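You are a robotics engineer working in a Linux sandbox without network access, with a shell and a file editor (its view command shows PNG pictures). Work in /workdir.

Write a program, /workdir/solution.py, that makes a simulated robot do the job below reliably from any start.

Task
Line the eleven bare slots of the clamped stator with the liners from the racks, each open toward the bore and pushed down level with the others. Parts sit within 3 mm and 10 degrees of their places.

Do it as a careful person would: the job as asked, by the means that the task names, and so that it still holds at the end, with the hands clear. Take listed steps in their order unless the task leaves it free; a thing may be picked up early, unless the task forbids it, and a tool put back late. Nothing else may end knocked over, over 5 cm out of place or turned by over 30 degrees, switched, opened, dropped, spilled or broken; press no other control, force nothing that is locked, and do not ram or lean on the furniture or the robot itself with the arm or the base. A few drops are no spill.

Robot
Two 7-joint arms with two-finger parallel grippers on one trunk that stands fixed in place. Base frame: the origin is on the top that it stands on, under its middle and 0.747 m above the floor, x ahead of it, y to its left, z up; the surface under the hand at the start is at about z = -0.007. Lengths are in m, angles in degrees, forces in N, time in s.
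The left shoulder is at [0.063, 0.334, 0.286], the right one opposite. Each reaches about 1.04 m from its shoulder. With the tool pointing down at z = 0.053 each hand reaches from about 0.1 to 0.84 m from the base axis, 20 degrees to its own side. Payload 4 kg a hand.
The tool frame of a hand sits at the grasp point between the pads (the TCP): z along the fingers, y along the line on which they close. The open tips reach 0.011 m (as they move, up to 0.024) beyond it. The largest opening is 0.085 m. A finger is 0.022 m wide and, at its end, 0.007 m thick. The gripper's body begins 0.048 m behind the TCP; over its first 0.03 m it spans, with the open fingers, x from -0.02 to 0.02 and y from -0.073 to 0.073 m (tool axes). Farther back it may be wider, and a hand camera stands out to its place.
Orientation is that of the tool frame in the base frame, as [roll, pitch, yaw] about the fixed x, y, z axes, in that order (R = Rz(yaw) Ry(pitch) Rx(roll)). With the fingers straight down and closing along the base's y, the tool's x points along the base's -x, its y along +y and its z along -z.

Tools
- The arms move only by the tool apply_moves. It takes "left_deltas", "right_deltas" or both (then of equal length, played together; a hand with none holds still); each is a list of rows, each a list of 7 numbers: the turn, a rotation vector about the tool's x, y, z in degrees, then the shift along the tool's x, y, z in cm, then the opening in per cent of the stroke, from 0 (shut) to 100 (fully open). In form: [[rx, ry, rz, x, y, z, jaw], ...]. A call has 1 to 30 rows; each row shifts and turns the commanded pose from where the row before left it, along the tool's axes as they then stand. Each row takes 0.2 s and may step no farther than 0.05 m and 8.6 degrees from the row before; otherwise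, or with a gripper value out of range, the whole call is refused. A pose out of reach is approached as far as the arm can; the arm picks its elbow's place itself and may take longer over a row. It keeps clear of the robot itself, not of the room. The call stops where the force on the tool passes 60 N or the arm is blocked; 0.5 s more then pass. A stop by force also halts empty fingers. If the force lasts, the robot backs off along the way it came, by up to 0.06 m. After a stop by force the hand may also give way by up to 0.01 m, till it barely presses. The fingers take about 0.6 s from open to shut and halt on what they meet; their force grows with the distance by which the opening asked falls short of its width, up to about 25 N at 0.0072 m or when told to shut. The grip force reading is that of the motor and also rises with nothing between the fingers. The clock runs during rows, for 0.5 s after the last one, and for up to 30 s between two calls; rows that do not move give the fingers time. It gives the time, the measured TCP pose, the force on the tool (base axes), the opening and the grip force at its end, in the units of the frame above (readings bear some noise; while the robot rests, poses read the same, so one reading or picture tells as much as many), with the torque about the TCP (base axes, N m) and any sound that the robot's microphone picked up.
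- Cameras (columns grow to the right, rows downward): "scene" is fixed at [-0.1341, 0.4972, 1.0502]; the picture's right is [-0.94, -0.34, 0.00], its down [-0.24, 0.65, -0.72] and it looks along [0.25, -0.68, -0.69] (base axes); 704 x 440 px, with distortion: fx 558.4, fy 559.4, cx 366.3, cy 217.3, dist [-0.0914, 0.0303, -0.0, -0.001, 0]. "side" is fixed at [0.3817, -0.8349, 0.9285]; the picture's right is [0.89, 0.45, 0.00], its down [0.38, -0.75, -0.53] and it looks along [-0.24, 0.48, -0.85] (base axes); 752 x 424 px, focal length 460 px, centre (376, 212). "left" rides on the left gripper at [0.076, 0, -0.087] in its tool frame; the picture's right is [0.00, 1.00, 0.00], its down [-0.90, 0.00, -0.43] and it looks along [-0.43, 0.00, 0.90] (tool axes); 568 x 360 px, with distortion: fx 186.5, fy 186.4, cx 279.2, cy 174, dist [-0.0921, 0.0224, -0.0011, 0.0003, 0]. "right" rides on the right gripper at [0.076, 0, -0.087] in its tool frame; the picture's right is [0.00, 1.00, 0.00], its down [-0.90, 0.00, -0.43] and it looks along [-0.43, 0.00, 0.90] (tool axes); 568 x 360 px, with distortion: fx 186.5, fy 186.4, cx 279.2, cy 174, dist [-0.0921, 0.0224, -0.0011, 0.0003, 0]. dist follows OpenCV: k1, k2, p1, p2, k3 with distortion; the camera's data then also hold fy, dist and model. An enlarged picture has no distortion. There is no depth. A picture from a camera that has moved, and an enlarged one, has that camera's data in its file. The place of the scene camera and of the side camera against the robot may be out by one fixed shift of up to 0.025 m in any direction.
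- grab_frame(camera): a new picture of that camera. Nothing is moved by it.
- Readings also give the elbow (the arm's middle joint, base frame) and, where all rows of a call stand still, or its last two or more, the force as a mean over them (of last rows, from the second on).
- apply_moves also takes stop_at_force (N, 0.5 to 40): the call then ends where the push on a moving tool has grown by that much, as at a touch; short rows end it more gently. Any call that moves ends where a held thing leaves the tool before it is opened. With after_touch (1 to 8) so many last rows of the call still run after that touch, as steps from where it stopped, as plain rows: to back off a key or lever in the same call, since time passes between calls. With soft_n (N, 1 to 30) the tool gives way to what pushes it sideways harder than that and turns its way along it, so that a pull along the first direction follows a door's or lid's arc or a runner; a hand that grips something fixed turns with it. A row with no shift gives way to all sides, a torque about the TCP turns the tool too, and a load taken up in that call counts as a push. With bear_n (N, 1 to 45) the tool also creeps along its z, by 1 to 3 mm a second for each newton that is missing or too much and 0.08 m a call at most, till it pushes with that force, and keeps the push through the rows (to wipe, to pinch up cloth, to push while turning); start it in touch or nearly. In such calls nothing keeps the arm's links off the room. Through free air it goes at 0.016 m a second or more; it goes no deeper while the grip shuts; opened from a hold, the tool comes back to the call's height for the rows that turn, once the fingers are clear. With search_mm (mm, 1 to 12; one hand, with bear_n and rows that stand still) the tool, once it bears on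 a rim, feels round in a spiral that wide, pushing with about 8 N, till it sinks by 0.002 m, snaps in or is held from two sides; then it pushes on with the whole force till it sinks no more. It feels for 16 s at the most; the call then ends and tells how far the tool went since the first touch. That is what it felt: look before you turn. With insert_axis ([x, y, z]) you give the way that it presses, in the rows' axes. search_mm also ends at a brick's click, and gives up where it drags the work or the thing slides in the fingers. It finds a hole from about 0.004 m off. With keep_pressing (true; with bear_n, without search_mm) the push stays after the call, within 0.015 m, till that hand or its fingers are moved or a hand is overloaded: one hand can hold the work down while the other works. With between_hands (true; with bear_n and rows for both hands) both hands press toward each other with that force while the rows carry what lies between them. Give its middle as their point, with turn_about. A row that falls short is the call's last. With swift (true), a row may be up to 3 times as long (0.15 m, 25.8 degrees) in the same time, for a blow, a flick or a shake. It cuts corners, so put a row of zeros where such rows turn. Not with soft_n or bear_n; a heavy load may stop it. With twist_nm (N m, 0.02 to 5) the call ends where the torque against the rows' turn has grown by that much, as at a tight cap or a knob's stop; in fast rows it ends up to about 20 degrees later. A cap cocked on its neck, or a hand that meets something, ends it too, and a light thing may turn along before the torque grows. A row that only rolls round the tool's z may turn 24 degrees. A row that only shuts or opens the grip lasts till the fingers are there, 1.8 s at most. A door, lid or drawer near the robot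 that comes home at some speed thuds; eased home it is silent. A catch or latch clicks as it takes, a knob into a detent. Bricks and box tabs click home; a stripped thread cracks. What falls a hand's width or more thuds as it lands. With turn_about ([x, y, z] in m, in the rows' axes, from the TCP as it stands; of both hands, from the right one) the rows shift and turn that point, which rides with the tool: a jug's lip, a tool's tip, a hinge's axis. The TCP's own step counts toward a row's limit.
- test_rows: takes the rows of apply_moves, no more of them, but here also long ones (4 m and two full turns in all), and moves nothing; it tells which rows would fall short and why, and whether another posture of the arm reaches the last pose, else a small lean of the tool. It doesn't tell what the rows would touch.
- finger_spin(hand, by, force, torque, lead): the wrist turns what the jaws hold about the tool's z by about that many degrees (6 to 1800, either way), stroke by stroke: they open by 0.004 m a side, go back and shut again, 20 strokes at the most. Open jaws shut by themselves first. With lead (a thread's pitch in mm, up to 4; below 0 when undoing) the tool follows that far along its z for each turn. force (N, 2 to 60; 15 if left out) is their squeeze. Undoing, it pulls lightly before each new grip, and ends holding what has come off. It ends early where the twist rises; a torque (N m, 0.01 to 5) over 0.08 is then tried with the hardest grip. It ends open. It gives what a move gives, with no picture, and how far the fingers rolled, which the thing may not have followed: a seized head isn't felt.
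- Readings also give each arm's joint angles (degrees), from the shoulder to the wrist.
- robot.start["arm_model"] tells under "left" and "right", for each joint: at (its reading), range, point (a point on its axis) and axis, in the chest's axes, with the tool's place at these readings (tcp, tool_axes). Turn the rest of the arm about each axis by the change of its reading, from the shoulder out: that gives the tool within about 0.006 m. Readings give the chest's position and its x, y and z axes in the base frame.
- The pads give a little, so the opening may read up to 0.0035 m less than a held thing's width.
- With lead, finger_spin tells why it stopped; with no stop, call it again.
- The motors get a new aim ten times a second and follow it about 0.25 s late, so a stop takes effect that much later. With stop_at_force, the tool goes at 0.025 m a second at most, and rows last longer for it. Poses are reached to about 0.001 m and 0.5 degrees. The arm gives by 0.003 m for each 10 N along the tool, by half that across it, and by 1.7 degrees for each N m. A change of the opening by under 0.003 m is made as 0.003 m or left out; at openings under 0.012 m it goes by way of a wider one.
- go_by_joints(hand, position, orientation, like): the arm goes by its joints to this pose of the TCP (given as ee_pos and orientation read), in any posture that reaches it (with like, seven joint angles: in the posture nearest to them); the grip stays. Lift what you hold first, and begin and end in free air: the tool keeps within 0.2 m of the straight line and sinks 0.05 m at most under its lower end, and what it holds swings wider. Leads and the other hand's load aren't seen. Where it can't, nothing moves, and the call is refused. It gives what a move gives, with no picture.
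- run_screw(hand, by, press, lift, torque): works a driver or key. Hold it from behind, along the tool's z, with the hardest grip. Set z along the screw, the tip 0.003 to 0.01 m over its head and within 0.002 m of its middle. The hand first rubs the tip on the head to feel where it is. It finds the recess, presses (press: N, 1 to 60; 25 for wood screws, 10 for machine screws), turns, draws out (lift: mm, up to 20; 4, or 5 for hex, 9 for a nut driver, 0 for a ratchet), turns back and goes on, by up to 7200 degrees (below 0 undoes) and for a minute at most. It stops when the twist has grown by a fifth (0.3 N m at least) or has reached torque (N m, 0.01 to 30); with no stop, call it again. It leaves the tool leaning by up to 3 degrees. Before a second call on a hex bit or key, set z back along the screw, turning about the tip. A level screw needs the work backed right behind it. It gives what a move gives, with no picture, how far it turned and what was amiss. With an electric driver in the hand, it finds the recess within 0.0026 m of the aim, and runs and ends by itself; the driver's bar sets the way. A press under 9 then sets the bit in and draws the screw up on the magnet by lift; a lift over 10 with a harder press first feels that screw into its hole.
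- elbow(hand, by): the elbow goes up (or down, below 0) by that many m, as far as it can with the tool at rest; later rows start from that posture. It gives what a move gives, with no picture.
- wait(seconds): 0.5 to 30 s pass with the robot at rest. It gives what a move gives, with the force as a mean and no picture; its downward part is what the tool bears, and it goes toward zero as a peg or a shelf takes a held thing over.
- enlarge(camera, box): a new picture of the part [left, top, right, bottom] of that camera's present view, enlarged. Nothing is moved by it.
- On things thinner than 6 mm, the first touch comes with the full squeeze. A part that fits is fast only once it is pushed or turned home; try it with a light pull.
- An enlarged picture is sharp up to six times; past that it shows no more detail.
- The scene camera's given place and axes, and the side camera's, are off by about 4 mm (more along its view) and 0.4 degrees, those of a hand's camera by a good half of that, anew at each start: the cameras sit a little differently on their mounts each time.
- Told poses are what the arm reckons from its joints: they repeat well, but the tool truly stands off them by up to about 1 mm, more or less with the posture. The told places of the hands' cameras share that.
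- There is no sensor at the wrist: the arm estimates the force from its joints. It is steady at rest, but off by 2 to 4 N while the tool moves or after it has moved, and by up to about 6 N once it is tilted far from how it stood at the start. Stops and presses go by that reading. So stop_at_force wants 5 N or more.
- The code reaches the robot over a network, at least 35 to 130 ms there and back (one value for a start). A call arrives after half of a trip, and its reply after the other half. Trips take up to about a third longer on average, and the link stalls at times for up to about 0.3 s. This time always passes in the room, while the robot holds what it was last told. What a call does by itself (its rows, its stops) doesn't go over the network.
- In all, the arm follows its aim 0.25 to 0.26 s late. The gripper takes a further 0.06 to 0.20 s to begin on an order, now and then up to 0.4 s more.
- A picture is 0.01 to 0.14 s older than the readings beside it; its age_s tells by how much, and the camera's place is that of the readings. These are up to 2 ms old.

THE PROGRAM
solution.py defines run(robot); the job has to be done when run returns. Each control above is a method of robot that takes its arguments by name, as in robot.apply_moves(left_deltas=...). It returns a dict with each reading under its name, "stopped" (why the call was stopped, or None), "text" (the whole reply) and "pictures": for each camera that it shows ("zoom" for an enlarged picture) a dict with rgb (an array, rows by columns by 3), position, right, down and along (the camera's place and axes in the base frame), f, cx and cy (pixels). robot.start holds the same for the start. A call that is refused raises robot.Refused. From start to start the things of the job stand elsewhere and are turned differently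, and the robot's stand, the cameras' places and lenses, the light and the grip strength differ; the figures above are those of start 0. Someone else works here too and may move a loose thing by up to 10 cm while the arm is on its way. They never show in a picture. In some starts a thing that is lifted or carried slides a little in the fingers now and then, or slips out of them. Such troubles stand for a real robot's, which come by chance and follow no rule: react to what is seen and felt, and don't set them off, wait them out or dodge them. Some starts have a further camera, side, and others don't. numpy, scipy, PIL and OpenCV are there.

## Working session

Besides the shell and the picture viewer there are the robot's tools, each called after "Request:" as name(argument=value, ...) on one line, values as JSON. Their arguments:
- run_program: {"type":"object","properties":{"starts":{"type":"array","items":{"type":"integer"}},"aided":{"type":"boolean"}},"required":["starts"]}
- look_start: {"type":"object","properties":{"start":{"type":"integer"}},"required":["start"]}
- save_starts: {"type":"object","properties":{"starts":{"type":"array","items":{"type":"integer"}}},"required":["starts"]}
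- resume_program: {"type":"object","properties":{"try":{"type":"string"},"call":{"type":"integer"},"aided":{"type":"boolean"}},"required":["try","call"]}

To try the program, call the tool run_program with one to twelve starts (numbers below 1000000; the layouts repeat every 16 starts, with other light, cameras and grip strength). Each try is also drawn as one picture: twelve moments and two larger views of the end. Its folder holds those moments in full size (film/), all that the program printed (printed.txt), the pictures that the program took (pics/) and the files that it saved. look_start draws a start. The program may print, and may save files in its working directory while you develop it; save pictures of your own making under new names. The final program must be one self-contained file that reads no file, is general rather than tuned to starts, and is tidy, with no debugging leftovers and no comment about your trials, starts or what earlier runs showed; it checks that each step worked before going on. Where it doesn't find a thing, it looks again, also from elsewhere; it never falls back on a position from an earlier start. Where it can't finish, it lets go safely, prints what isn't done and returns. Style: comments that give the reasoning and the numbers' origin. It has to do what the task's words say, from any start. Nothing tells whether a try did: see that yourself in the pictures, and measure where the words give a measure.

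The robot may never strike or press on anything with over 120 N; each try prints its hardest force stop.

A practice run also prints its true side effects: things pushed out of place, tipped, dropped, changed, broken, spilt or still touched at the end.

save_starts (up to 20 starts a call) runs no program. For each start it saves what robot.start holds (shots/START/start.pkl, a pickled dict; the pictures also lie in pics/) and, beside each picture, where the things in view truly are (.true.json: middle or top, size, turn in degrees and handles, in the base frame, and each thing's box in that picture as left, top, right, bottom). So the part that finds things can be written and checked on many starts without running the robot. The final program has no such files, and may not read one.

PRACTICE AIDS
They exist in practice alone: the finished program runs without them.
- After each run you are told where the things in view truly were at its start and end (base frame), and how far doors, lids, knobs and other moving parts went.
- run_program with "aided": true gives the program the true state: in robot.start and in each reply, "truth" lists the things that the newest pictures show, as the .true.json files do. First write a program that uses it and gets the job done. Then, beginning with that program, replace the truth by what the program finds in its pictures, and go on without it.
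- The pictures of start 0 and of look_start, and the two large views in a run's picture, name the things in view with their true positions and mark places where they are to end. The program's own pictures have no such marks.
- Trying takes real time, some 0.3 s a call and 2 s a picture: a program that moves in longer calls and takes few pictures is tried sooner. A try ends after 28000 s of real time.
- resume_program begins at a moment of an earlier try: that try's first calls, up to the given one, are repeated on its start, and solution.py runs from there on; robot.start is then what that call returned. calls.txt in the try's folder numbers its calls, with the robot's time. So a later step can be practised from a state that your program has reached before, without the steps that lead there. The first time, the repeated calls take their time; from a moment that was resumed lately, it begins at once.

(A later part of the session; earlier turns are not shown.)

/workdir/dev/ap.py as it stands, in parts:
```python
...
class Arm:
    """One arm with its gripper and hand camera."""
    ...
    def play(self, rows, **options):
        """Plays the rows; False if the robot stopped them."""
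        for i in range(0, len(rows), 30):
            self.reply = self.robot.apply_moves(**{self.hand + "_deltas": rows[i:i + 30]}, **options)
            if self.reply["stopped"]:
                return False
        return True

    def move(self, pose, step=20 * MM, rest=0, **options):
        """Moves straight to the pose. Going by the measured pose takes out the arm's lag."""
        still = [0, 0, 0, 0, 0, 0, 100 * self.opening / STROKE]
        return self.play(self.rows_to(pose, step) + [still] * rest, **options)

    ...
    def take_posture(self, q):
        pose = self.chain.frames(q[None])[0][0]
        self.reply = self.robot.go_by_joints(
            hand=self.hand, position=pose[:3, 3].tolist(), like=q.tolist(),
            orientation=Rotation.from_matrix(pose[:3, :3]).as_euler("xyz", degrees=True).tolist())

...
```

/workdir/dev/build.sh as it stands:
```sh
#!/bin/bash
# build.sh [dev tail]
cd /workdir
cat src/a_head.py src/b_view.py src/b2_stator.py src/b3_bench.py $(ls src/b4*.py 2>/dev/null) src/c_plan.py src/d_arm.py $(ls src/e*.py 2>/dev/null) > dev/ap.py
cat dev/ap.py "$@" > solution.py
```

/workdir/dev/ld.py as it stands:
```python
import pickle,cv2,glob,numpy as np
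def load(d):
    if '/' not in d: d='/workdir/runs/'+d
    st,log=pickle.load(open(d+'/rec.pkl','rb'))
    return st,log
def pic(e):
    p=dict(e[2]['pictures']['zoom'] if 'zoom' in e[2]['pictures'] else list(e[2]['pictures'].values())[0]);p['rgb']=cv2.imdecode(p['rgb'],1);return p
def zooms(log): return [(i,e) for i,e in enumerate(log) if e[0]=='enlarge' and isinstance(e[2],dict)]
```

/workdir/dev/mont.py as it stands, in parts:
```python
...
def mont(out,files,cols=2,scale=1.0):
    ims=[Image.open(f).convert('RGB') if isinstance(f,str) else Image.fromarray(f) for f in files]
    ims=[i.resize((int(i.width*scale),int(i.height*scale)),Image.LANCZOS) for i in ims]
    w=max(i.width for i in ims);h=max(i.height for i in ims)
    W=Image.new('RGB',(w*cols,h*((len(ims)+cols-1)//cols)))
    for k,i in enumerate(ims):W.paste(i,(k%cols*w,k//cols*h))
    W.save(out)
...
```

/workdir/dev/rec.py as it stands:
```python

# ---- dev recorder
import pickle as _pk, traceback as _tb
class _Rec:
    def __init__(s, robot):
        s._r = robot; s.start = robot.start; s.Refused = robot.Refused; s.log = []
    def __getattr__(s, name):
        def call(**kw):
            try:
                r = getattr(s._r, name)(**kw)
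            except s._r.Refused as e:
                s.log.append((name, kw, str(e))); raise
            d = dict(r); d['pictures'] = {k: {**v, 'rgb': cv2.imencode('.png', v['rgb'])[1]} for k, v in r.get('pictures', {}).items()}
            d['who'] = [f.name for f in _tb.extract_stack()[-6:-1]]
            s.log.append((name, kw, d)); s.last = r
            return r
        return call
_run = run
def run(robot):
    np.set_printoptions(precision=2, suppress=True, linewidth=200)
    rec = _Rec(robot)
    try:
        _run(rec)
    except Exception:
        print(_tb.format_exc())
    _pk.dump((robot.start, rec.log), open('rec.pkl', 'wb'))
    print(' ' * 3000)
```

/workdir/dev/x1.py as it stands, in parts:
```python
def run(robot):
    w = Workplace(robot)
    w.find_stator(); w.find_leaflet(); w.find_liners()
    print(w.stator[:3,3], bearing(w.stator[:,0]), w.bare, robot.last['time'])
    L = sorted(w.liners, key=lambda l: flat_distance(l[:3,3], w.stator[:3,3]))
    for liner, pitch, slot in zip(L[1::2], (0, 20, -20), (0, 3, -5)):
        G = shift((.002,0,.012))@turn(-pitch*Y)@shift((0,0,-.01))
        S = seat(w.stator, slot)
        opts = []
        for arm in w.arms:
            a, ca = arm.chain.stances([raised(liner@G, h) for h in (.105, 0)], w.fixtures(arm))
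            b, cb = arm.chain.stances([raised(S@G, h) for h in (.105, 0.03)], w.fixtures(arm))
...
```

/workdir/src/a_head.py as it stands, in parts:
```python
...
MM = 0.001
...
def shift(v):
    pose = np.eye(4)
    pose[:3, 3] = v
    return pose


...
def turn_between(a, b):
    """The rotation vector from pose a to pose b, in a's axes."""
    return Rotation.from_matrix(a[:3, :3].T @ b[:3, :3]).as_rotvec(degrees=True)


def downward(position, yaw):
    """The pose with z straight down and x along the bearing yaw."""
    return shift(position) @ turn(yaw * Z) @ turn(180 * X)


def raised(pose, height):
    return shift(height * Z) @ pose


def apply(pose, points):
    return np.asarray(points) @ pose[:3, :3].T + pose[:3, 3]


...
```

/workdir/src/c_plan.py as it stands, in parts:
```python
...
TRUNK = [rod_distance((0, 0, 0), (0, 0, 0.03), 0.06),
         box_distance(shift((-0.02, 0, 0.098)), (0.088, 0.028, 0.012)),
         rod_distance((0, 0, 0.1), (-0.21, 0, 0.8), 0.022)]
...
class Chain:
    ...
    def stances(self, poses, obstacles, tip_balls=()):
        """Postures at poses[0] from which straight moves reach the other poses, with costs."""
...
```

View /workdir/pics/m.png

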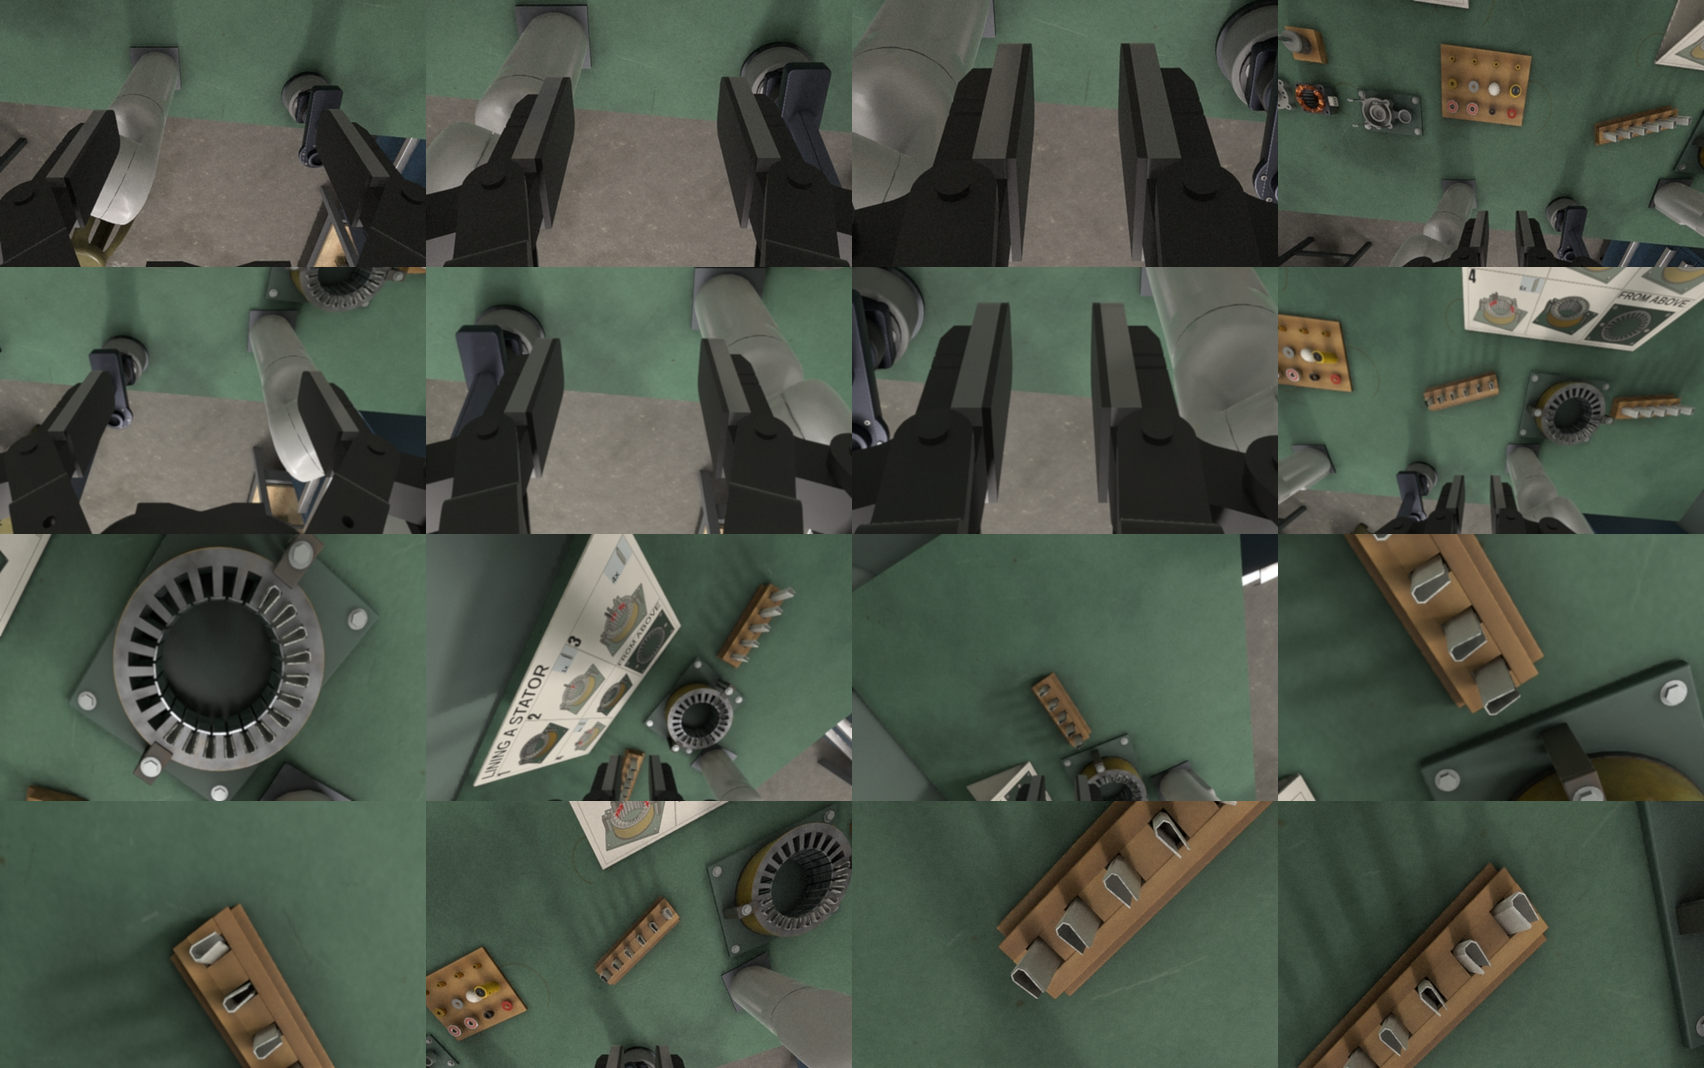

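```bash
cd /workdir && sed -i "s/w.bare, robot.last\['time'\])/w.bare)/" dev/x1.py && dev/build.sh dev/x1.py dev/rec.py
```

```text
(no output)
```

Request:
run_program(starts=[0,4,10,7], aided=true)

```text
start 0: the program ran to its end; ended at 108 s after 81 calls; force stops 0; side effects: none; picture: runs/010_start0/film.png
truly, at the start (base frame, m): short slot liner middle [0.25, -0.073, 0.039], turned -76.0 degrees; short slot liner middle [0.258, -0.104, 0.039], turned -76.0 degrees; short slot liner middle [0.265, -0.135, 0.039], turned -76.0 degrees; short slot liner middle [0.273, -0.166, 0.039], turned -76.0 degrees; short slot liner middle [0.28, -0.197, 0.039], turned -76.0 degrees; short slot liner middle [0.288, -0.228, 0.039], turned -76.0 degrees; short slot liner middle [0.223, -0.589, 0.039], turned -87.0 degrees; short slot liner middle [0.225, -0.621, 0.039], turned -87.0 degrees; short slot liner middle [0.226, -0.653, 0.039], turned -87.0 degrees; short slot liner middle [0.228, -0.685, 0.039], turned -87.0 degrees; short slot liner middle [0.23, -0.717, 0.039], turned -87.0 degrees; short liner rack middle [0.226, -0.653, 0.008], turned -87.0 degrees; yellow capacitor middle [0.351, 0.168, 0.031], turned -96.0 degrees; long brass nut middle [0.401, 0.163, 0.011], turned -96.0 degrees; long brass nut middle [0.407, 0.212, 0.011], turned -96.0 degrees; red fibre washer middle [0.302, 0.174, 0.011], turned -96.0 degrees
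truly, at the end (base frame, m): short slot liner middle [0.25, -0.073, 0.039], turned -76.0 degrees; short slot liner middle [0.258, -0.104, 0.039], turned -76.0 degrees; short slot liner middle [0.265, -0.135, 0.039], turned -76.0 degrees; short slot liner middle [0.273, -0.166, 0.039], turned -76.0 degrees; short slot liner middle [0.28, -0.197, 0.039], turned -76.0 degrees; short slot liner middle [0.288, -0.228, 0.039], turned -76.0 degrees; short slot liner middle [0.223, -0.589, 0.039], turned -87.0 degrees; short slot liner middle [0.225, -0.62, 0.039], turned -86.0 degrees; short slot liner middle [0.227, -0.653, 0.039], turned -86.0 degrees; short slot liner middle [0.228, -0.685, 0.039], turned -87.0 degrees; short slot liner middle [0.23, -0.717, 0.039], turned -87.0 degrees; short liner rack middle [0.226, -0.653, 0.008], turned -87.0 degrees; long liner rack middle [0.269, -0.151, 0.008], turned -76.0 degrees; lining leaflet middle [0.483, -0.384, 0.126], turned -96.0 degrees; yellow capacitor middle [0.351, 0.168, 0.031], turned -96.0 degrees; red fibre washer middle [0.302, 0.174, 0.011], turned -96.0 degrees

start 4: the program ran to its end; ended at 108 s after 83 calls; force stops 0; side effects: none; picture: runs/010_start4/film.png
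truly, at the start (base frame, m): short slot liner middle [0.265, 0.315, 0.043], turned -97.0 degrees; short slot liner middle [0.261, 0.283, 0.043], turned -97.0 degrees; short slot liner middle [0.257, 0.251, 0.043], turned -97.0 degrees; short slot liner middle [0.253, 0.22, 0.043], turned -97.0 degrees; short slot liner middle [0.249, 0.188, 0.043], turned -97.0 degrees; short slot liner middle [0.244, 0.156, 0.043], turned -97.0 degrees; short slot liner middle [0.251, -0.264, 0.043], turned -120.0 degrees; short slot liner middle [0.235, -0.292, 0.043], turned -120.0 degrees; short slot liner middle [0.219, -0.319, 0.043], turned -120.0 degrees; short slot liner middle [0.203, -0.347, 0.043], turned -120.0 degrees; short slot liner middle [0.187, -0.374, 0.043], turned -120.0 degrees; lining leaflet middle [0.477, -0.215, 0.13], turned -96.0 degrees; short liner rack middle [0.219, -0.319, 0.012], turned -120.0 degrees; long liner rack middle [0.255, 0.235, 0.012], turned -97.0 degrees
truly, at the end (base frame, m): short slot liner middle [0.265, 0.315, 0.043], turned -97.0 degrees; short slot liner middle [0.261, 0.283, 0.043], turned -97.0 degrees; short slot liner middle [0.257, 0.251, 0.043], turned -97.0 degrees; short slot liner middle [0.253, 0.22, 0.043], turned -97.0 degrees; short slot liner middle [0.249, 0.186, 0.043], turned -97.0 degrees; short slot liner middle [0.245, 0.156, 0.043], turned -97.0 degrees; short slot liner middle [0.251, -0.264, 0.043], turned -120.0 degrees; short slot liner middle [0.235, -0.292, 0.043], turned -120.0 degrees; short slot liner middle [0.219, -0.319, 0.043], turned -120.0 degrees; short slot liner middle [0.203, -0.347, 0.043], turned -120.0 degrees; short slot liner middle [0.187, -0.374, 0.043], turned -120.0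 degrees; long liner rack middle [0.255, 0.235, 0.012], turned -97.0 degrees; yellow capacitor middle [0.351, 0.537, 0.035], turned -97.0 degrees; red fibre washer middle [0.301, 0.543, 0.015], turned -97.0 degrees; long brass nut middle [0.4, 0.531, 0.015], turned -97.0 degrees; black spacer middle [0.307, 0.592, 0.019], turned -97.0 degrees

start 10: the program ran to its end; ended at 106 s after 82 calls; force stops 0; side effects: none; picture: runs/010_start10/film.png
truly, at the start (base frame, m): short slot liner middle [0.279, 0.206, 0.037], turned -102.0 degrees; short slot liner middle [0.272, 0.175, 0.037], turned -102.0 degrees; short slot liner middle [0.266, 0.144, 0.037], turned -102.0 degrees; short slot liner middle [0.26, 0.112, 0.037], turned -102.0 degrees; short slot liner middle [0.253, 0.081, 0.037], turned -102.0 degrees; short slot liner middle [0.247, 0.049, 0.037], turned -102.0 degrees; short slot liner middle [0.245, -0.329, 0.037], turned -107.0 degrees; short slot liner middle [0.235, -0.36, 0.037], turned -107.0 degrees; short slot liner middle [0.226, -0.391, 0.037], turned -107.0 degrees; short slot liner middle [0.217, -0.421, 0.037], turned -107.0 degrees; short slot liner middle [0.207, -0.452, 0.037], turned -107.0 degrees; lining leaflet middle [0.492, -0.058, 0.123], turned -94.0 degrees; short liner rack middle [0.226, -0.391, 0.006], turned -107.0 degrees
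truly, at the end (base frame, m): short slot liner middle [0.279, 0.206, 0.037], turned -102.0 degrees; short slot liner middle [0.272, 0.175, 0.037], turned -102.0 degrees; short slot liner middle [0.266, 0.144, 0.037], turned -102.0 degrees; short slot liner middle [0.26, 0.112, 0.037], turned -102.0 degrees; short slot liner middle [0.254, 0.08, 0.037], turned -101.0 degrees; short slot liner middle [0.247, 0.049, 0.037], turned -102.0 degrees; short slot liner middle [0.243, -0.328, 0.037], turned -108.0 degrees; short slot liner middle [0.235, -0.36, 0.037], turned -107.0 degrees; short slot liner middle [0.225, -0.39, 0.037], turned -107.0 degrees; short slot liner middle [0.216, -0.421, 0.037], turned -107.0 degrees; short slot liner middle [0.207, -0.452, 0.037], turned -107.0 degrees; short liner rack middle [0.225, -0.39, 0.006], turned -107.0 degrees; lining leaflet middle [0.492, -0.058, 0.123], turned -94.0 degrees

start 7: the program ran to its end; ended at 82 s after 61 calls; force stops 0; side effects: none; picture: runs/010_start7/film.png
truly, at the start (base frame, m): short slot liner middle [0.515, 0.411, 0.043], turned -137.0 degrees; short slot liner middle [0.492, 0.389, 0.043], turned -137.0 degrees; short slot liner middle [0.468, 0.367, 0.043], turned -137.0 degrees; short slot liner middle [0.445, 0.345, 0.043], turned -137.0 degrees; short slot liner middle [0.422, 0.323, 0.043], turned -137.0 degrees; short slot liner middle [0.399, 0.301, 0.043], turned -137.0 degrees; short slot liner middle [0.193, -0.073, 0.043], turned -158.0 degrees; short slot liner middle [0.164, -0.085, 0.043], turned -158.0 degrees; short slot liner middle [0.134, -0.097, 0.043], turned -158.0 degrees; short slot liner middle [0.104, -0.108, 0.043], turned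 -158.0 degrees; short slot liner middle [0.075, -0.12, 0.043], turned -158.0 degrees; lining leaflet middle [0.495, 0.035, 0.13], turned -127.0 degrees; long liner rack middle [0.457, 0.356, 0.012], turned -137.0 degrees; short liner rack middle [0.134, -0.097, 0.012], turned -158.0 degrees; red fibre washer middle [0.688, 0.59, 0.015], turned -131.0 degrees; yellow capacitor middle [0.726, 0.557, 0.035], turned -131.0 degrees
truly, at the end (base frame, m): short slot liner middle [0.515, 0.411, 0.043], turned -137.0 degrees; short slot liner middle [0.492, 0.389, 0.043], turned -137.0 degrees; short slot liner middle [0.468, 0.367, 0.043], turned -137.0 degrees; short slot liner middle [0.445, 0.345, 0.043], turned -137.0 degrees; short slot liner middle [0.422, 0.323, 0.043], turned -137.0 degrees; short slot liner middle [0.399, 0.301, 0.043], turned -137.0 degrees; short slot liner middle [0.193, -0.073, 0.043], turned -159.0 degrees; short slot liner middle [0.164, -0.085, 0.043], turned -158.0 degrees; short slot liner middle [0.134, -0.097, 0.043], turned -158.0 degrees; short slot liner middle [0.104, -0.108, 0.043], turned -158.0 degrees; short slot liner middle [0.075, -0.12, 0.043], turned -158.0 degrees; short liner rack middle [0.134, -0.097, 0.012], turned -158.0 degrees; lining leaflet middle [0.495, 0.035, 0.13], turned -127.0 degrees
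```

```bash
cd /workdir && for s in 0 4 10 7; do cat runs/010_start$s/printed.txt | sed 's/ *$//'; done
```

```text
0.6577380952380952 [0.   0.01 0.01 0.   0.01 0.01 0.33 0.05 0.07 0.07 0.13 0.3  0.48 0.49 0.37 0.59 0.7  0.85 0.8  0.01 0.01 0.   0.   0.02]
leaflet 0.84891576
rack 0.6088050189237622 5
rack 0.7790556750078671 11
[ 0.22 -0.43  0.07] -6.342122027421711 [-5, -4, -3, -2, -1, 0, 1, 2, 3, 4, 5]
err [ 1.29 -3.96 -1.61] [array([-0.16,  2.75, -1.61])]
lag [-0.23 -0.07 -0.39] [ 0.1   0.   -0.04]
lag [ 0.17 -0.07 -0.09] [ 0.1   0.   -0.04]
lag [-0.03  0.03  0.11] [ 0.    0.   -0.04]
True 77.2
err [ 2.21 -3.67 -1.61] []
lag [0.25 0.33 0.02] [0.05 0.   0.15]
lag [-0.85  0.03 -0.38] [-0.12 -0.1  -0.32]
lag [ 0.85 -0.27  0.42] [0.02 0.   0.05]
True 105.5

0.7589285714285714 [0.01 0.01 0.02 0.01 0.01 0.02 0.54 0.47 0.48 0.5  0.46 0.43 0.51 0.58 0.45 0.73 0.94 0.87 0.95 0.02 0.04 0.01 0.04 0.01]
leaflet 0.88843375
rack 0.6397331448984324 5
rack 0.764949049339981 11
[ 0.22 -0.06  0.08] -6.48390017641473 [-5, -4, -3, -2, -1, 0, 1, 2, 3, 4, 5]
err [ 1.37 -2.64  2.82] [array([1.02, 0.92, 2.82])]
lag [-0.82 -0.33 -1.22] [-0.3   0.   -0.18]
lag [0.48 0.37 1.08] [ 0.2  -0.1  -0.18]
lag [-0.12 -0.53 -0.42] [-0.    0.2   0.22]
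True 75.6
err [ 0.48 -2.9   2.82] [array([1.4 , 0.77, 2.82])]
lag [-0.05  0.14  0.68] [0.31 0.1  0.01]
lag [-0.05  0.34 -0.72] [-0.4   0.1  -0.27]
lag [ 0.45 -0.56 -0.02] [-0.09 -0.    0.3 ]
True 105.3

0.7529761904761905 [0.03 0.07 0.01 0.02 0.02 0.03 0.51 0.47 0.47 0.45 0.43 0.49 0.6  0.76 0.6  0.79 0.9  0.98 0.94 0.05 0.07 0.04 0.07 0.04]
leaflet 0.91309017
rack 0.6266870378250192 5
rack 0.7369565328918021 11
[ 0.27 -0.11  0.07] -4.183852308923854 [-5, -4, -3, -2, -1, 0, 1, 2, 3, 4, 5]
err [-1.1  -1.27  2.77] [array([ 0.59, -1.8 ,  2.77])]
lag [ 0.02  0.32 -0.57] [ 0.2   0.2  -0.28]
lag [ 0.02 -0.58  0.23] [ 0.   -0.2   0.22]
lag [-0.78 -0.28  0.03] [-0.5   0.1  -0.28]
True 71.7
err [-1.49 -1.07  2.77] [array([ 1.22, -1.59,  2.77])]
lag [-0.29 -0.77  0.33] [-0.06  0.3   0.11]
lag [ 0.21  0.03 -0.37] [ 0.01 -0.2   0.02]
lag [0.41 0.33 0.23] [ 0.01 -0.2   0.02]
True 102.4

0.7083333333333334 [0.01 0.01 0.01 0.45 0.42 0.41 0.4  0.39 0.36 0.28 0.42 0.5  0.46 0.59 0.75 0.81 0.03 0.04 0.02 0.04 0.03 0.01 0.02 0.02]
leaflet 0.86202407
rack 0.6271035689698778 5
rack 0.7005075621732244 11
[0.28 0.13 0.08] -40.625124723430304 [-5, -4, -3, -2, -1, 0, 1, 2, 3, 4, 5]
err [-2.95  0.1  -0.37] [array([-2.72, -1.16, -0.37])]
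lag [-0.1  -0.93 -0.03] [ 0.   -0.4   0.17]
lag [-0.2   0.57 -0.43] [ 0.1   0.2  -0.33]
lag [-0.4   0.47 -0.43] [-0.2  -0.1   0.07]
True 79.2
Traceback (most recent call last):
  File "solution.py", line 837, in run
    _run(rec)
    ~~~~^^^^^
  File "solution.py", line 797, in run
    w.make_way(arm, [a, b]); w.travel(arm, a)
    ~~~~~~~~~~^^^^^^^^^^^^^
  File "solution.py", line 706, in make_way
    return self.travel(idle, options[choice])
           ~~~~~~~~~~~^^^^^^^^^^^^^^^^^^^^^^^
  File "solution.py", line 690, in travel
    arm.take_posture(q)
    ~~~~~~~~~~~~~~~~^^^
  File "solution.py", line 637, in take_posture
    self.reply = self.robot.go_by_joints(
                 ~~~~~~~~~~~~~~~~~~~~~~~^
  File "solution.py", line 824, in call
    r = getattr(s._r, name)(**kw)
Refused: it found no way there; nothing moved
```

```bash
cd /workdir && python3 - <<'E'
import sys;sys.path.insert(0,'dev')
from ld import *;from mont import mont
np.set_printoptions(precision=3,suppress=True,linewidth=200)
ims=[]
for s in (0,4):
    st,log=load(f'010_start{s}');Zs=zooms(log)[16:]
    for k in (0,6): ims+=[pic(Zs[k+j][1])['rgb'] for j in (0,1,3,5)]
mont('pics/m.png',ims,4,.85)
st,log=load('010_start7')
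print({k:np.array(v) for k,v in log[-1][1].items()});r=log[-2][2];print(log[-2][0],{k:r[k] for k in r if 'joint' in k or 'ee_pos' in k})
E
```

```text
{'hand': array('right', dtype='<U5'), 'position': array([ 0.16 , -0.157,  0.45 ]), 'like': array([ 62.345, -14.814,   1.723,  92.561,   0.454, 102.252,  -0.585]), 'orientation': array([180.,  -0.,  60.])}
apply_moves {'left_ee_pos': [0.1934, -0.0749, 0.1843], 'left_joint angles': [71.3, 23.6, -0.6, 100.9, 0.4, 55.8, -3.9], 'right_ee_pos': [0.2336, -0.2303, 0.4495], 'right_joint angles': [30.4, -14.8, 0.6, 92.6, 0.2, 102.1, 0.4], "left joints allow a turn about the tool's z of": [240.0, -210.0]}
```

View /workdir/pics/m.png

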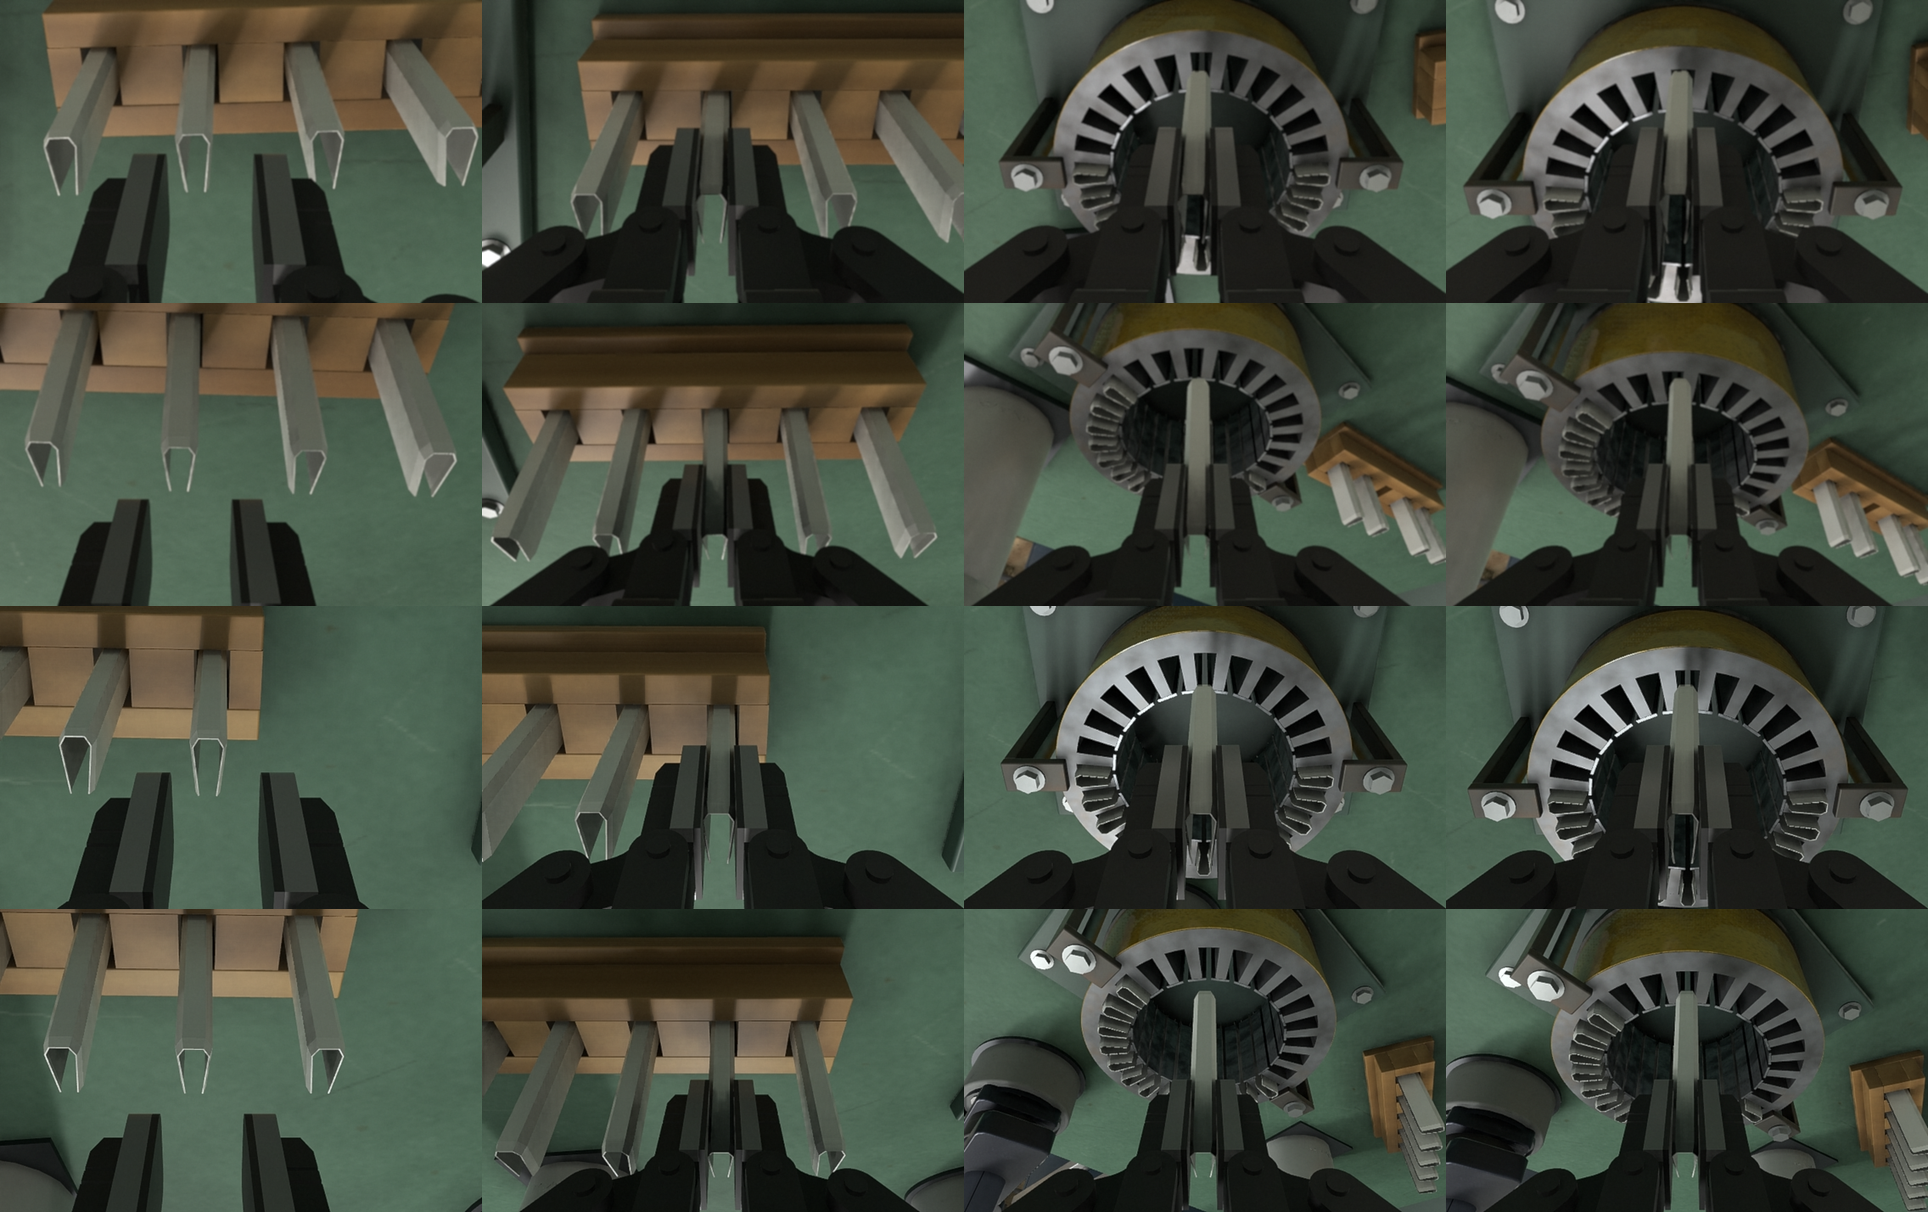

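```bash
cd /workdir && cat > dev/x2.py <<'E'
def run(robot):
    arm = Arm(robot, 'left')
    arm.move(raised(arm.pose, .05))
    P = downward((0.27, -0.06, 0.2), 10)
    q, c = arm.chain.stances([P], TRUNK)
    arm.take_posture(q[c.argmin()])
    def step(tag, d, n=1, rest=0, **kw):
        nonlocal P
        P = P @ shift(np.array(d) * MM)
        arm.play([[0,0,0,*(np.array(d)/10/n).tolist(),100]]*n + [[0,0,0,0,0,0,100]]*rest, **kw)
        E = np.linalg.inv(P) @ arm.pose
        print(tag, arm.reply['time'], E[:3,3]*1e3, turn_between(P, arm.pose), 'tip', apply(E, .076*Z)[:2]*1e3, arm.reply['left_wrist_force'])
    for i in range(4): step('zero', (0,0,0))
    step('rest', (0,0,0), rest=10)
    for i in range(7): step('x.2', (0.2,0,0))
    for i in range(7): step('y.2', (0,0.2,0))
    for i in range(8): step('z2', (0,0,2))
    for i in range(4): step('z6slow', (0,0,6), 4, stop_at_force=8)
    for i in range(2): step('up', (0,0,-25), 2)
    for i in range(4): step('z10', (0,0,10))
    for i in range(2): step('up', (0,0,-25), 2)
    for i in range(4): step('z10rest', (0,0,10), 2, 3)
E
dev/build.sh dev/x2.py dev/rec.py
```

```text
(no output)
```

Request:
run_program(starts=[4], aided=true)

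```text
start 4: the program ran to its end; ended at 53 s after 45 calls; force stops 0; side effects: none; picture: runs/011_start4/film.png
truly, at the start (base frame, m): short slot liner middle [0.265, 0.315, 0.043], turned -97.0 degrees; short slot liner middle [0.261, 0.283, 0.043], turned -97.0 degrees; short slot liner middle [0.257, 0.251, 0.043], turned -97.0 degrees; short slot liner middle [0.253, 0.22, 0.043], turned -97.0 degrees; short slot liner middle [0.249, 0.188, 0.043], turned -97.0 degrees; short slot liner middle [0.244, 0.156, 0.043], turned -97.0 degrees; short slot liner middle [0.251, -0.264, 0.043], turned -120.0 degrees; short slot liner middle [0.235, -0.292, 0.043], turned -120.0 degrees; short slot liner middle [0.219, -0.319, 0.043], turned -120.0 degrees; short slot liner middle [0.203, -0.347, 0.043], turned -120.0 degrees; short slot liner middle [0.187, -0.374, 0.043], turned -120.0 degrees; lining leaflet middle [0.477, -0.215, 0.13], turned -96.0 degrees; short liner rack middle [0.219, -0.319, 0.012], turned -120.0 degrees; long liner rack middle [0.255, 0.235, 0.012], turned -97.0 degrees
truly, at the end (base frame, m): short slot liner middle [0.265, 0.315, 0.043], turned -97.0 degrees; short slot liner middle [0.261, 0.283, 0.043], turned -97.0 degrees; short slot liner middle [0.257, 0.251, 0.043], turned -97.0 degrees; short slot liner middle [0.253, 0.22, 0.043], turned -97.0 degrees; short slot liner middle [0.249, 0.188, 0.043], turned -97.0 degrees; short slot liner middle [0.244, 0.156, 0.043], turned -97.0 degrees; short slot liner middle [0.251, -0.264, 0.043], turned -120.0 degrees; short slot liner middle [0.235, -0.292, 0.043], turned -120.0 degrees; short slot liner middle [0.219, -0.319, 0.043], turned -120.0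 degrees; short slot liner middle [0.203, -0.347, 0.043], turned -120.0 degrees; short slot liner middle [0.187, -0.374, 0.043], turned -120.0 degrees; lining leaflet middle [0.477, -0.215, 0.13], turned -96.0 degrees; short liner rack middle [0.219, -0.319, 0.012], turned -120.0 degrees; long liner rack middle [0.255, 0.235, 0.012], turned -97.0 degrees
```

```bash
cd /workdir && cat runs/011_start4/printed.txt | sed 's/ *$//'
```

```text
zero 13.2 [ 0.56 -0.31  0.2 ] [-0.1 -0.   0.2] tip [ 0.56 -0.17] [-0.3, -1.1, 1.1]
zero 14.0 [ 0.56 -0.31  0.2 ] [-0.1 -0.   0.2] tip [ 0.56 -0.17] [-0.3, -1.0, 1.1]
zero 14.7 [ 0.56 -0.31  0.2 ] [-0.1 -0.   0.2] tip [ 0.56 -0.17] [-0.3, -1.0, 1.2]
zero 15.5 [ 0.56 -0.31  0.2 ] [-0.1 -0.   0.2] tip [ 0.56 -0.17] [-0.3, -1.0, 1.1]
rest 18.2 [ 0.56 -0.31  0.2 ] [-0.1 -0.   0.2] tip [ 0.56 -0.17] [-0.3, -1.0, 1.2]
x.2 19.0 [ 0.36 -0.31  0.2 ] [-0.1 -0.   0.2] tip [ 0.36 -0.17] [-0.3, -1.0, 1.2]
x.2 19.7 [ 0.16 -0.31  0.2 ] [-0.1 -0.   0.2] tip [ 0.16 -0.17] [-0.4, -1.0, 1.1]
x.2 20.5 [-0.04 -0.31  0.2 ] [-0.1 -0.   0.2] tip [-0.04 -0.17] [-0.3, -1.1, 1.2]
x.2 21.2 [-0.24 -0.31  0.2 ] [-0.1 -0.   0.2] tip [-0.24 -0.17] [-0.3, -1.0, 1.2]
x.2 22.0 [-0.44 -0.31  0.2 ] [-0.1 -0.   0.2] tip [-0.44 -0.17] [-0.3, -1.0, 1.2]
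x.2 22.8 [0.39 0.18 0.  ] [-0.1 -0.   0.2] tip [0.39 0.31] [-0.4, -0.8, 1.0]
x.2 23.5 [0.09 0.16 0.1 ] [-0.1 -0.   0.2] tip [0.09 0.29] [-0.4, -0.9, 1.1]
y.2 24.3 [ 0.09 -0.04  0.1 ] [-0.1 -0.   0.2] tip [0.09 0.09] [-0.4, -0.9, 1.1]
y.2 25.0 [ 0.09 -0.24  0.1 ] [-0.1 -0.   0.2] tip [ 0.09 -0.11] [-0.4, -0.9, 1.1]
y.2 25.8 [-0.22  0.22  0.  ] [-0.1 -0.   0.2] tip [-0.22  0.35] [-0.5, -1.0, 0.9]
y.2 26.5 [-0.21 -0.08  0.2 ] [-0.1 -0.   0.2] tip [-0.21  0.05] [-0.5, -1.0, 0.8]
y.2 27.3 [-0.11 -0.26  0.1 ] [-0.1 -0.   0.2] tip [-0.11 -0.13] [-0.4, -1.0, 0.8]
y.2 28.0 [-0.11 -0.46  0.1 ] [-0.1 -0.   0.2] tip [-0.11 -0.33] [-0.4, -0.9, 0.9]
y.2 28.8 [-0.11 -0.66  0.1 ] [-0.1 -0.   0.2] tip [-0.11 -0.53] [-0.5, -1.0, 0.8]
z2 29.5 [-0.03 -0.55  0.3 ] [-0.1 -0.1  0.2] tip [-0.16 -0.42] [-0.4, -0.7, 1.2]
z2 30.3 [-0.11 -0.66  0.2 ] [-0.1 -0.1  0.2] tip [-0.24 -0.53] [-0.1, -0.4, 1.0]
z2 31.0 [-0.31 -0.09 -0.1 ] [-0.1 -0.1  0.2] tip [-0.44  0.04] [0.3, -0.5, 0.7]
z2 31.8 [-0.29 -0.19 -0.1 ] [-0.1 -0.1  0.2] tip [-0.43 -0.06] [0.3, -0.5, 0.8]
z2 32.5 [-0.19 -0.17  0.2 ] [-0.1 -0.   0.2] tip [-0.2  -0.04] [0.6, -0.5, 0.9]
z2 33.3 [-0.08 -0.25  0.2 ] [-0.1 -0.1  0.2] tip [-0.21 -0.12] [0.3, -0.2, 1.2]
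z2 34.1 [-0.24 -0.48  0.3 ] [-0.1 -0.1  0.2] tip [-0.37 -0.35] [0.8, -0.5, 1.3]
z2 34.8 [-0.44 -0.52  0.3 ] [-0.1 -0.1  0.2] tip [-0.57 -0.39] [0.8, -0.4, 1.5]
z6slow 36.2 [ 0.   -0.14  0.2 ] [-0.1 -0.1  0.2] tip [-0.13 -0.01] [1.4, 0.0, 1.4]
z6slow 37.5 [-0.08 -0.25 -0.1 ] [-0.1 -0.1  0.2] tip [-0.21 -0.12] [0.9, 0.0, 1.1]
z6slow 38.9 [0.19 0.51 0.5 ] [-0.1 -0.1  0.2] tip [0.06 0.64] [0.8, -0.2, 1.2]
z6slow 40.2 [-0.13  0.04 -0.1 ] [-0.1 -0.1  0.2] tip [-0.26  0.17] [0.3, -0.4, 1.2]
up 41.2 [-0.15  0.14 -0.2 ] [-0.1 -0.   0.2] tip [-0.15  0.27] [0.9, -0.6, 1.7]
up 42.1 [0.34 0.23 0.1 ] [-0.2 -0.   0.2] tip [0.34 0.49] [1.1, 0.1, 1.1]
z10 42.9 [0.16 0.09 0.2 ] [-0.1 -0.   0.2] tip [0.16 0.23] [1.2, 0.2, 1.5]
z10 43.6 [-0.08 -0.25 -0.  ] [-0.1 -0.1  0.2] tip [-0.21 -0.12] [0.5, 0.9, 1.4]
z10 44.4 [0.07 0.08 0.5 ] [-0.1 -0.1  0.2] tip [-0.07  0.21] [0.8, 0.1, 0.5]
z10 45.1 [-0.02 -0.04 -0.  ] [-0.1 -0.1  0.2] tip [-0.15  0.09] [-0.1, 0.2, 0.6]
up 46.1 [-0.43 -0.01 -0.4 ] [-0.2 -0.   0.2] tip [-0.43  0.26] [1.0, -0.2, 0.7]
up 47.0 [-0.13  0.04 -0.7 ] [-0.2 -0.   0.2] tip [-0.13  0.31] [0.6, -1.1, 0.9]
z10rest 48.6 [-0.11 -0.06 -0.1 ] [-0.1 -0.   0.2] tip [-0.11  0.08] [0.9, -0.1, 0.7]
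z10rest 50.1 [-0.03  0.06 -0.2 ] [-0.1 -0.   0.2] tip [-0.03  0.19] [1.0, 0.3, 1.5]
z10rest 51.7 [-0.15  0.14 -0.1 ] [-0.1 -0.   0.2] tip [-0.15  0.27] [0.9, 0.3, 1.2]
z10rest 53.2 [-0.1  -0.15 -0.4 ] [-0.1 -0.   0.2] tip [-0.1  -0.02] [0.6, -0.1, 1.0]
```

```bash
cd /workdir && python3 - <<'E'
import sys;sys.path.insert(0,'dev')
from ld import *
np.set_printoptions(precision=2,suppress=True,linewidth=200)
st,log=load('011_start4')
print(st['left_ee_pos'])
print(' | '.join(str(np.array(e[2]['left_ee_pos'])*1e3) for e in log))
for s in (4,10):
    st,log=load(f'010_start{s}')
    for e in log[33:62]:
        if e[0]=='enlarge':continue
        h='left' if 'left_deltas' in e[1] or e[1].get('hand')=='left' else 'right'
        print(e[0][:5],h,np.array(e[2][h+'_ee_pos'])*1e3,e[2][h+'_orientation'])
E
```

```text
[0.3599, 0.1087, 0.3609]
[359.8 109.  411.4] | [270.4 -59.6 199.8] | [270.5 -59.6 199.8] | [270.5 -59.6 199.8] | [270.5 -59.6 199.8] | [270.5 -59.6 199.8] | [270.5 -59.6 199.8] | [270.5 -59.6 199.8] | [270.5 -59.6 199.8] | [270.5 -59.6 199.8] | [270.5 -59.6 199.8] | [270.5 -59.6 199.8] | [271.6 -59.9 200. ] | [271.5 -59.9 199.9] | [271.5 -59.9 199.9] | [271.5 -59.9 199.9] | [271.3 -60.6 200. ] | [271.3 -60.5 199.8] | [271.4 -60.5 199.9] | [271.4 -60.5 199.9] | [271.4 -60.5 199.9] | [271.5 -60.6 197.7] | [271.4 -60.5 195.8] | [271.3 -61.1 194.1] | [271.3 -61.  192.1] | [271.4 -61.  189.8] | [271.5 -60.9 187.8] | [271.3 -60.7 185.7] | [271.1 -60.7 183.7] | [271.6 -61.  177.8] | [271.5 -60.9 172.1] | [271.9 -61.6 165.5] | [271.5 -61.2 160.1] | [271.5 -61.3 185.2] | [272.  -61.3 209.9] | [271.8 -61.2 199.8] | [271.5 -60.9 190. ] | [271.7 -61.2 179.5] | [271.6 -61.1 170. ] | [271.2 -61.2 195.4] | [271.5 -61.2 220.7] | [271.5 -61.1 210.1] | [271.6 -61.2 200.2] | [271.5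 -61.3 190.1] | [271.5 -61.  180.4]
go_by right [246.9 153.1 185.9] [179.8, 0.1, -6.7]
apply right [247.9 153.2 127.8] [-179.8, 0.1, -6.3]
apply right [245.9 155.9 109.1] [179.8, -0.4, -6.8]
apply right [246.3 156.3  78.4] [-179.8, 0.1, -7.1]
apply right [246.4 156.5  78.4] [-179.8, 0.1, -7.1]
apply right [246.6 155.3 184.3] [179.8, 0.1, -7.1]
go_by right [274.5 -67.1 191.2] [-179.8, 0.0, -6.7]
apply right [273.5 -67.4 182.6] [179.7, 0.0, -6.3]
apply right [274.8 -66.7 174.9] [-179.8, 0.1, -6.3]
apply right [274.2 -67.6 163.4] [180.0, -0.2, -6.7]
apply right [274.4 -66.5 190.8] [-179.9, -0.1, -6.7]
go_by right [246.6 153.3 186.7] [179.9, -0.3, -6.6]
apply right [246.7 155.1 158.5] [179.9, 0.3, -6.6]
apply right [245.7 156.6 140. ] [-179.7, -0.1, -7.0]
apply right [246.6 155.4 123.9] [179.8, 0.3, -7.1]
apply right [245.6 155.4  80.9] [-179.8, -0.2, -7.1]
apply right [245.6 155.3  80.8] [-179.8, -0.2, -7.1]
apply right [245.5 156.  184.5] [179.9, -0.2, -7.0]
go_by right [254.5 184.9 186.5] [179.7, 20.1, -6.7]
apply right [255.1 184.5 125.6] [-179.8, 20.1, -6.5]
apply right [254.2 187.1 108.6] [-179.8, 20.1, -6.5]
apply right [255.  187.4  79. ] [-179.9, 19.8, -6.9]
go_by right [253.5  79.8 181. ] [179.9, -0.2, -9.1]
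apply right [254.3  79.3 120.7] [-179.8, 0.2, -9.1]
apply right [255.1  80.1 102.3] [179.8, -0.1, -12.1]
apply right [254.8  81.   73. ] [-179.9, 0.3, -12.1]
apply right [254.8  81.   72.9] [-179.9, 0.3, -12.1]
apply right [254.8  80.9 179.4] [179.9, -0.1, -12.1]
go_by right [306.3 -14.  224.8] [179.9, 0.1, -8.2]
go_by right [ 324.4 -111.1  185.2] [180.0, 0.2, -4.4]
apply right [ 324.3 -110.6  177.2] [-179.8, -0.2, -3.9]
apply right [ 324.3 -111.5  168. ] [180.0, 0.2, -4.4]
apply right [ 323.5 -111.2  157.8] [179.5, -0.1, -3.9]
apply right [ 324.9 -110.5  185.1] [-179.7, -0.3, -4.4]
go_by right [253.8  79.4 180.4] [-180.0, 0.0, -9.0]
apply right [254.8  80.7 153.3] [-180.0, 0.1, -11.9]
apply right [254.9  80.7 133.3] [-180.0, 0.1, -12.4]
apply right [255.7  80.4 117.5] [-179.9, 0.1, -11.9]
apply right [254.9  80.7  74.4] [179.7, -0.3, -11.9]
apply right [254.9  80.7  74.4] [179.7, -0.3, -11.9]
apply right [254.3  79.8 179.3] [-179.7, 0.0, -11.9]
go_by right [ 248.4 -331.5  179.9] [179.9, 19.9, -16.5]
apply right [ 248.9 -331.9  120.4] [179.8, 20.0, -15.9]
apply right [ 249.3 -329.9  101.9] [-179.9, 20.3, -17.2]
```

```bash
cd /workdir && cat > dev/t10.py <<'E'
from ap import *;from ld import *;from mont import mont
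def toolpose(r,h):
    P=shift(r[h+'_ee_pos']);P[:3,:3]=Rotation.from_euler('xyz',r[h+'_orientation'],degrees=True).as_matrix();return P
if __name__=='__main__':
  ims=[]
  for d in('010_start0','010_start4','010_start10','010_start7','009_start8','009_start9'):
    st,log=load(d)
    for i,e in [z for z in zooms(log) if 'calibrate' in z[1][2]['who']][:3]:
        h=e[1]['camera'];r=log[i-1][2];print(r[h+'_grip_width'],end=' ')
        ims.append((255*(pic(e)['rgb']/160.).clip(0,1)**.7).astype(np.uint8)[30:300])
  mont('pics/m.png',ims,3,1)
E
python3 dev/t10.py
```

```text
0.0851 0.0451 0.0182 0.0852 0.0452 0.0185 0.0852 0.0452 0.0184 0.0851 0.0452 0.0184 0.0851 0.0453 0.0184 0.0852 0.0451 0.0184 
```

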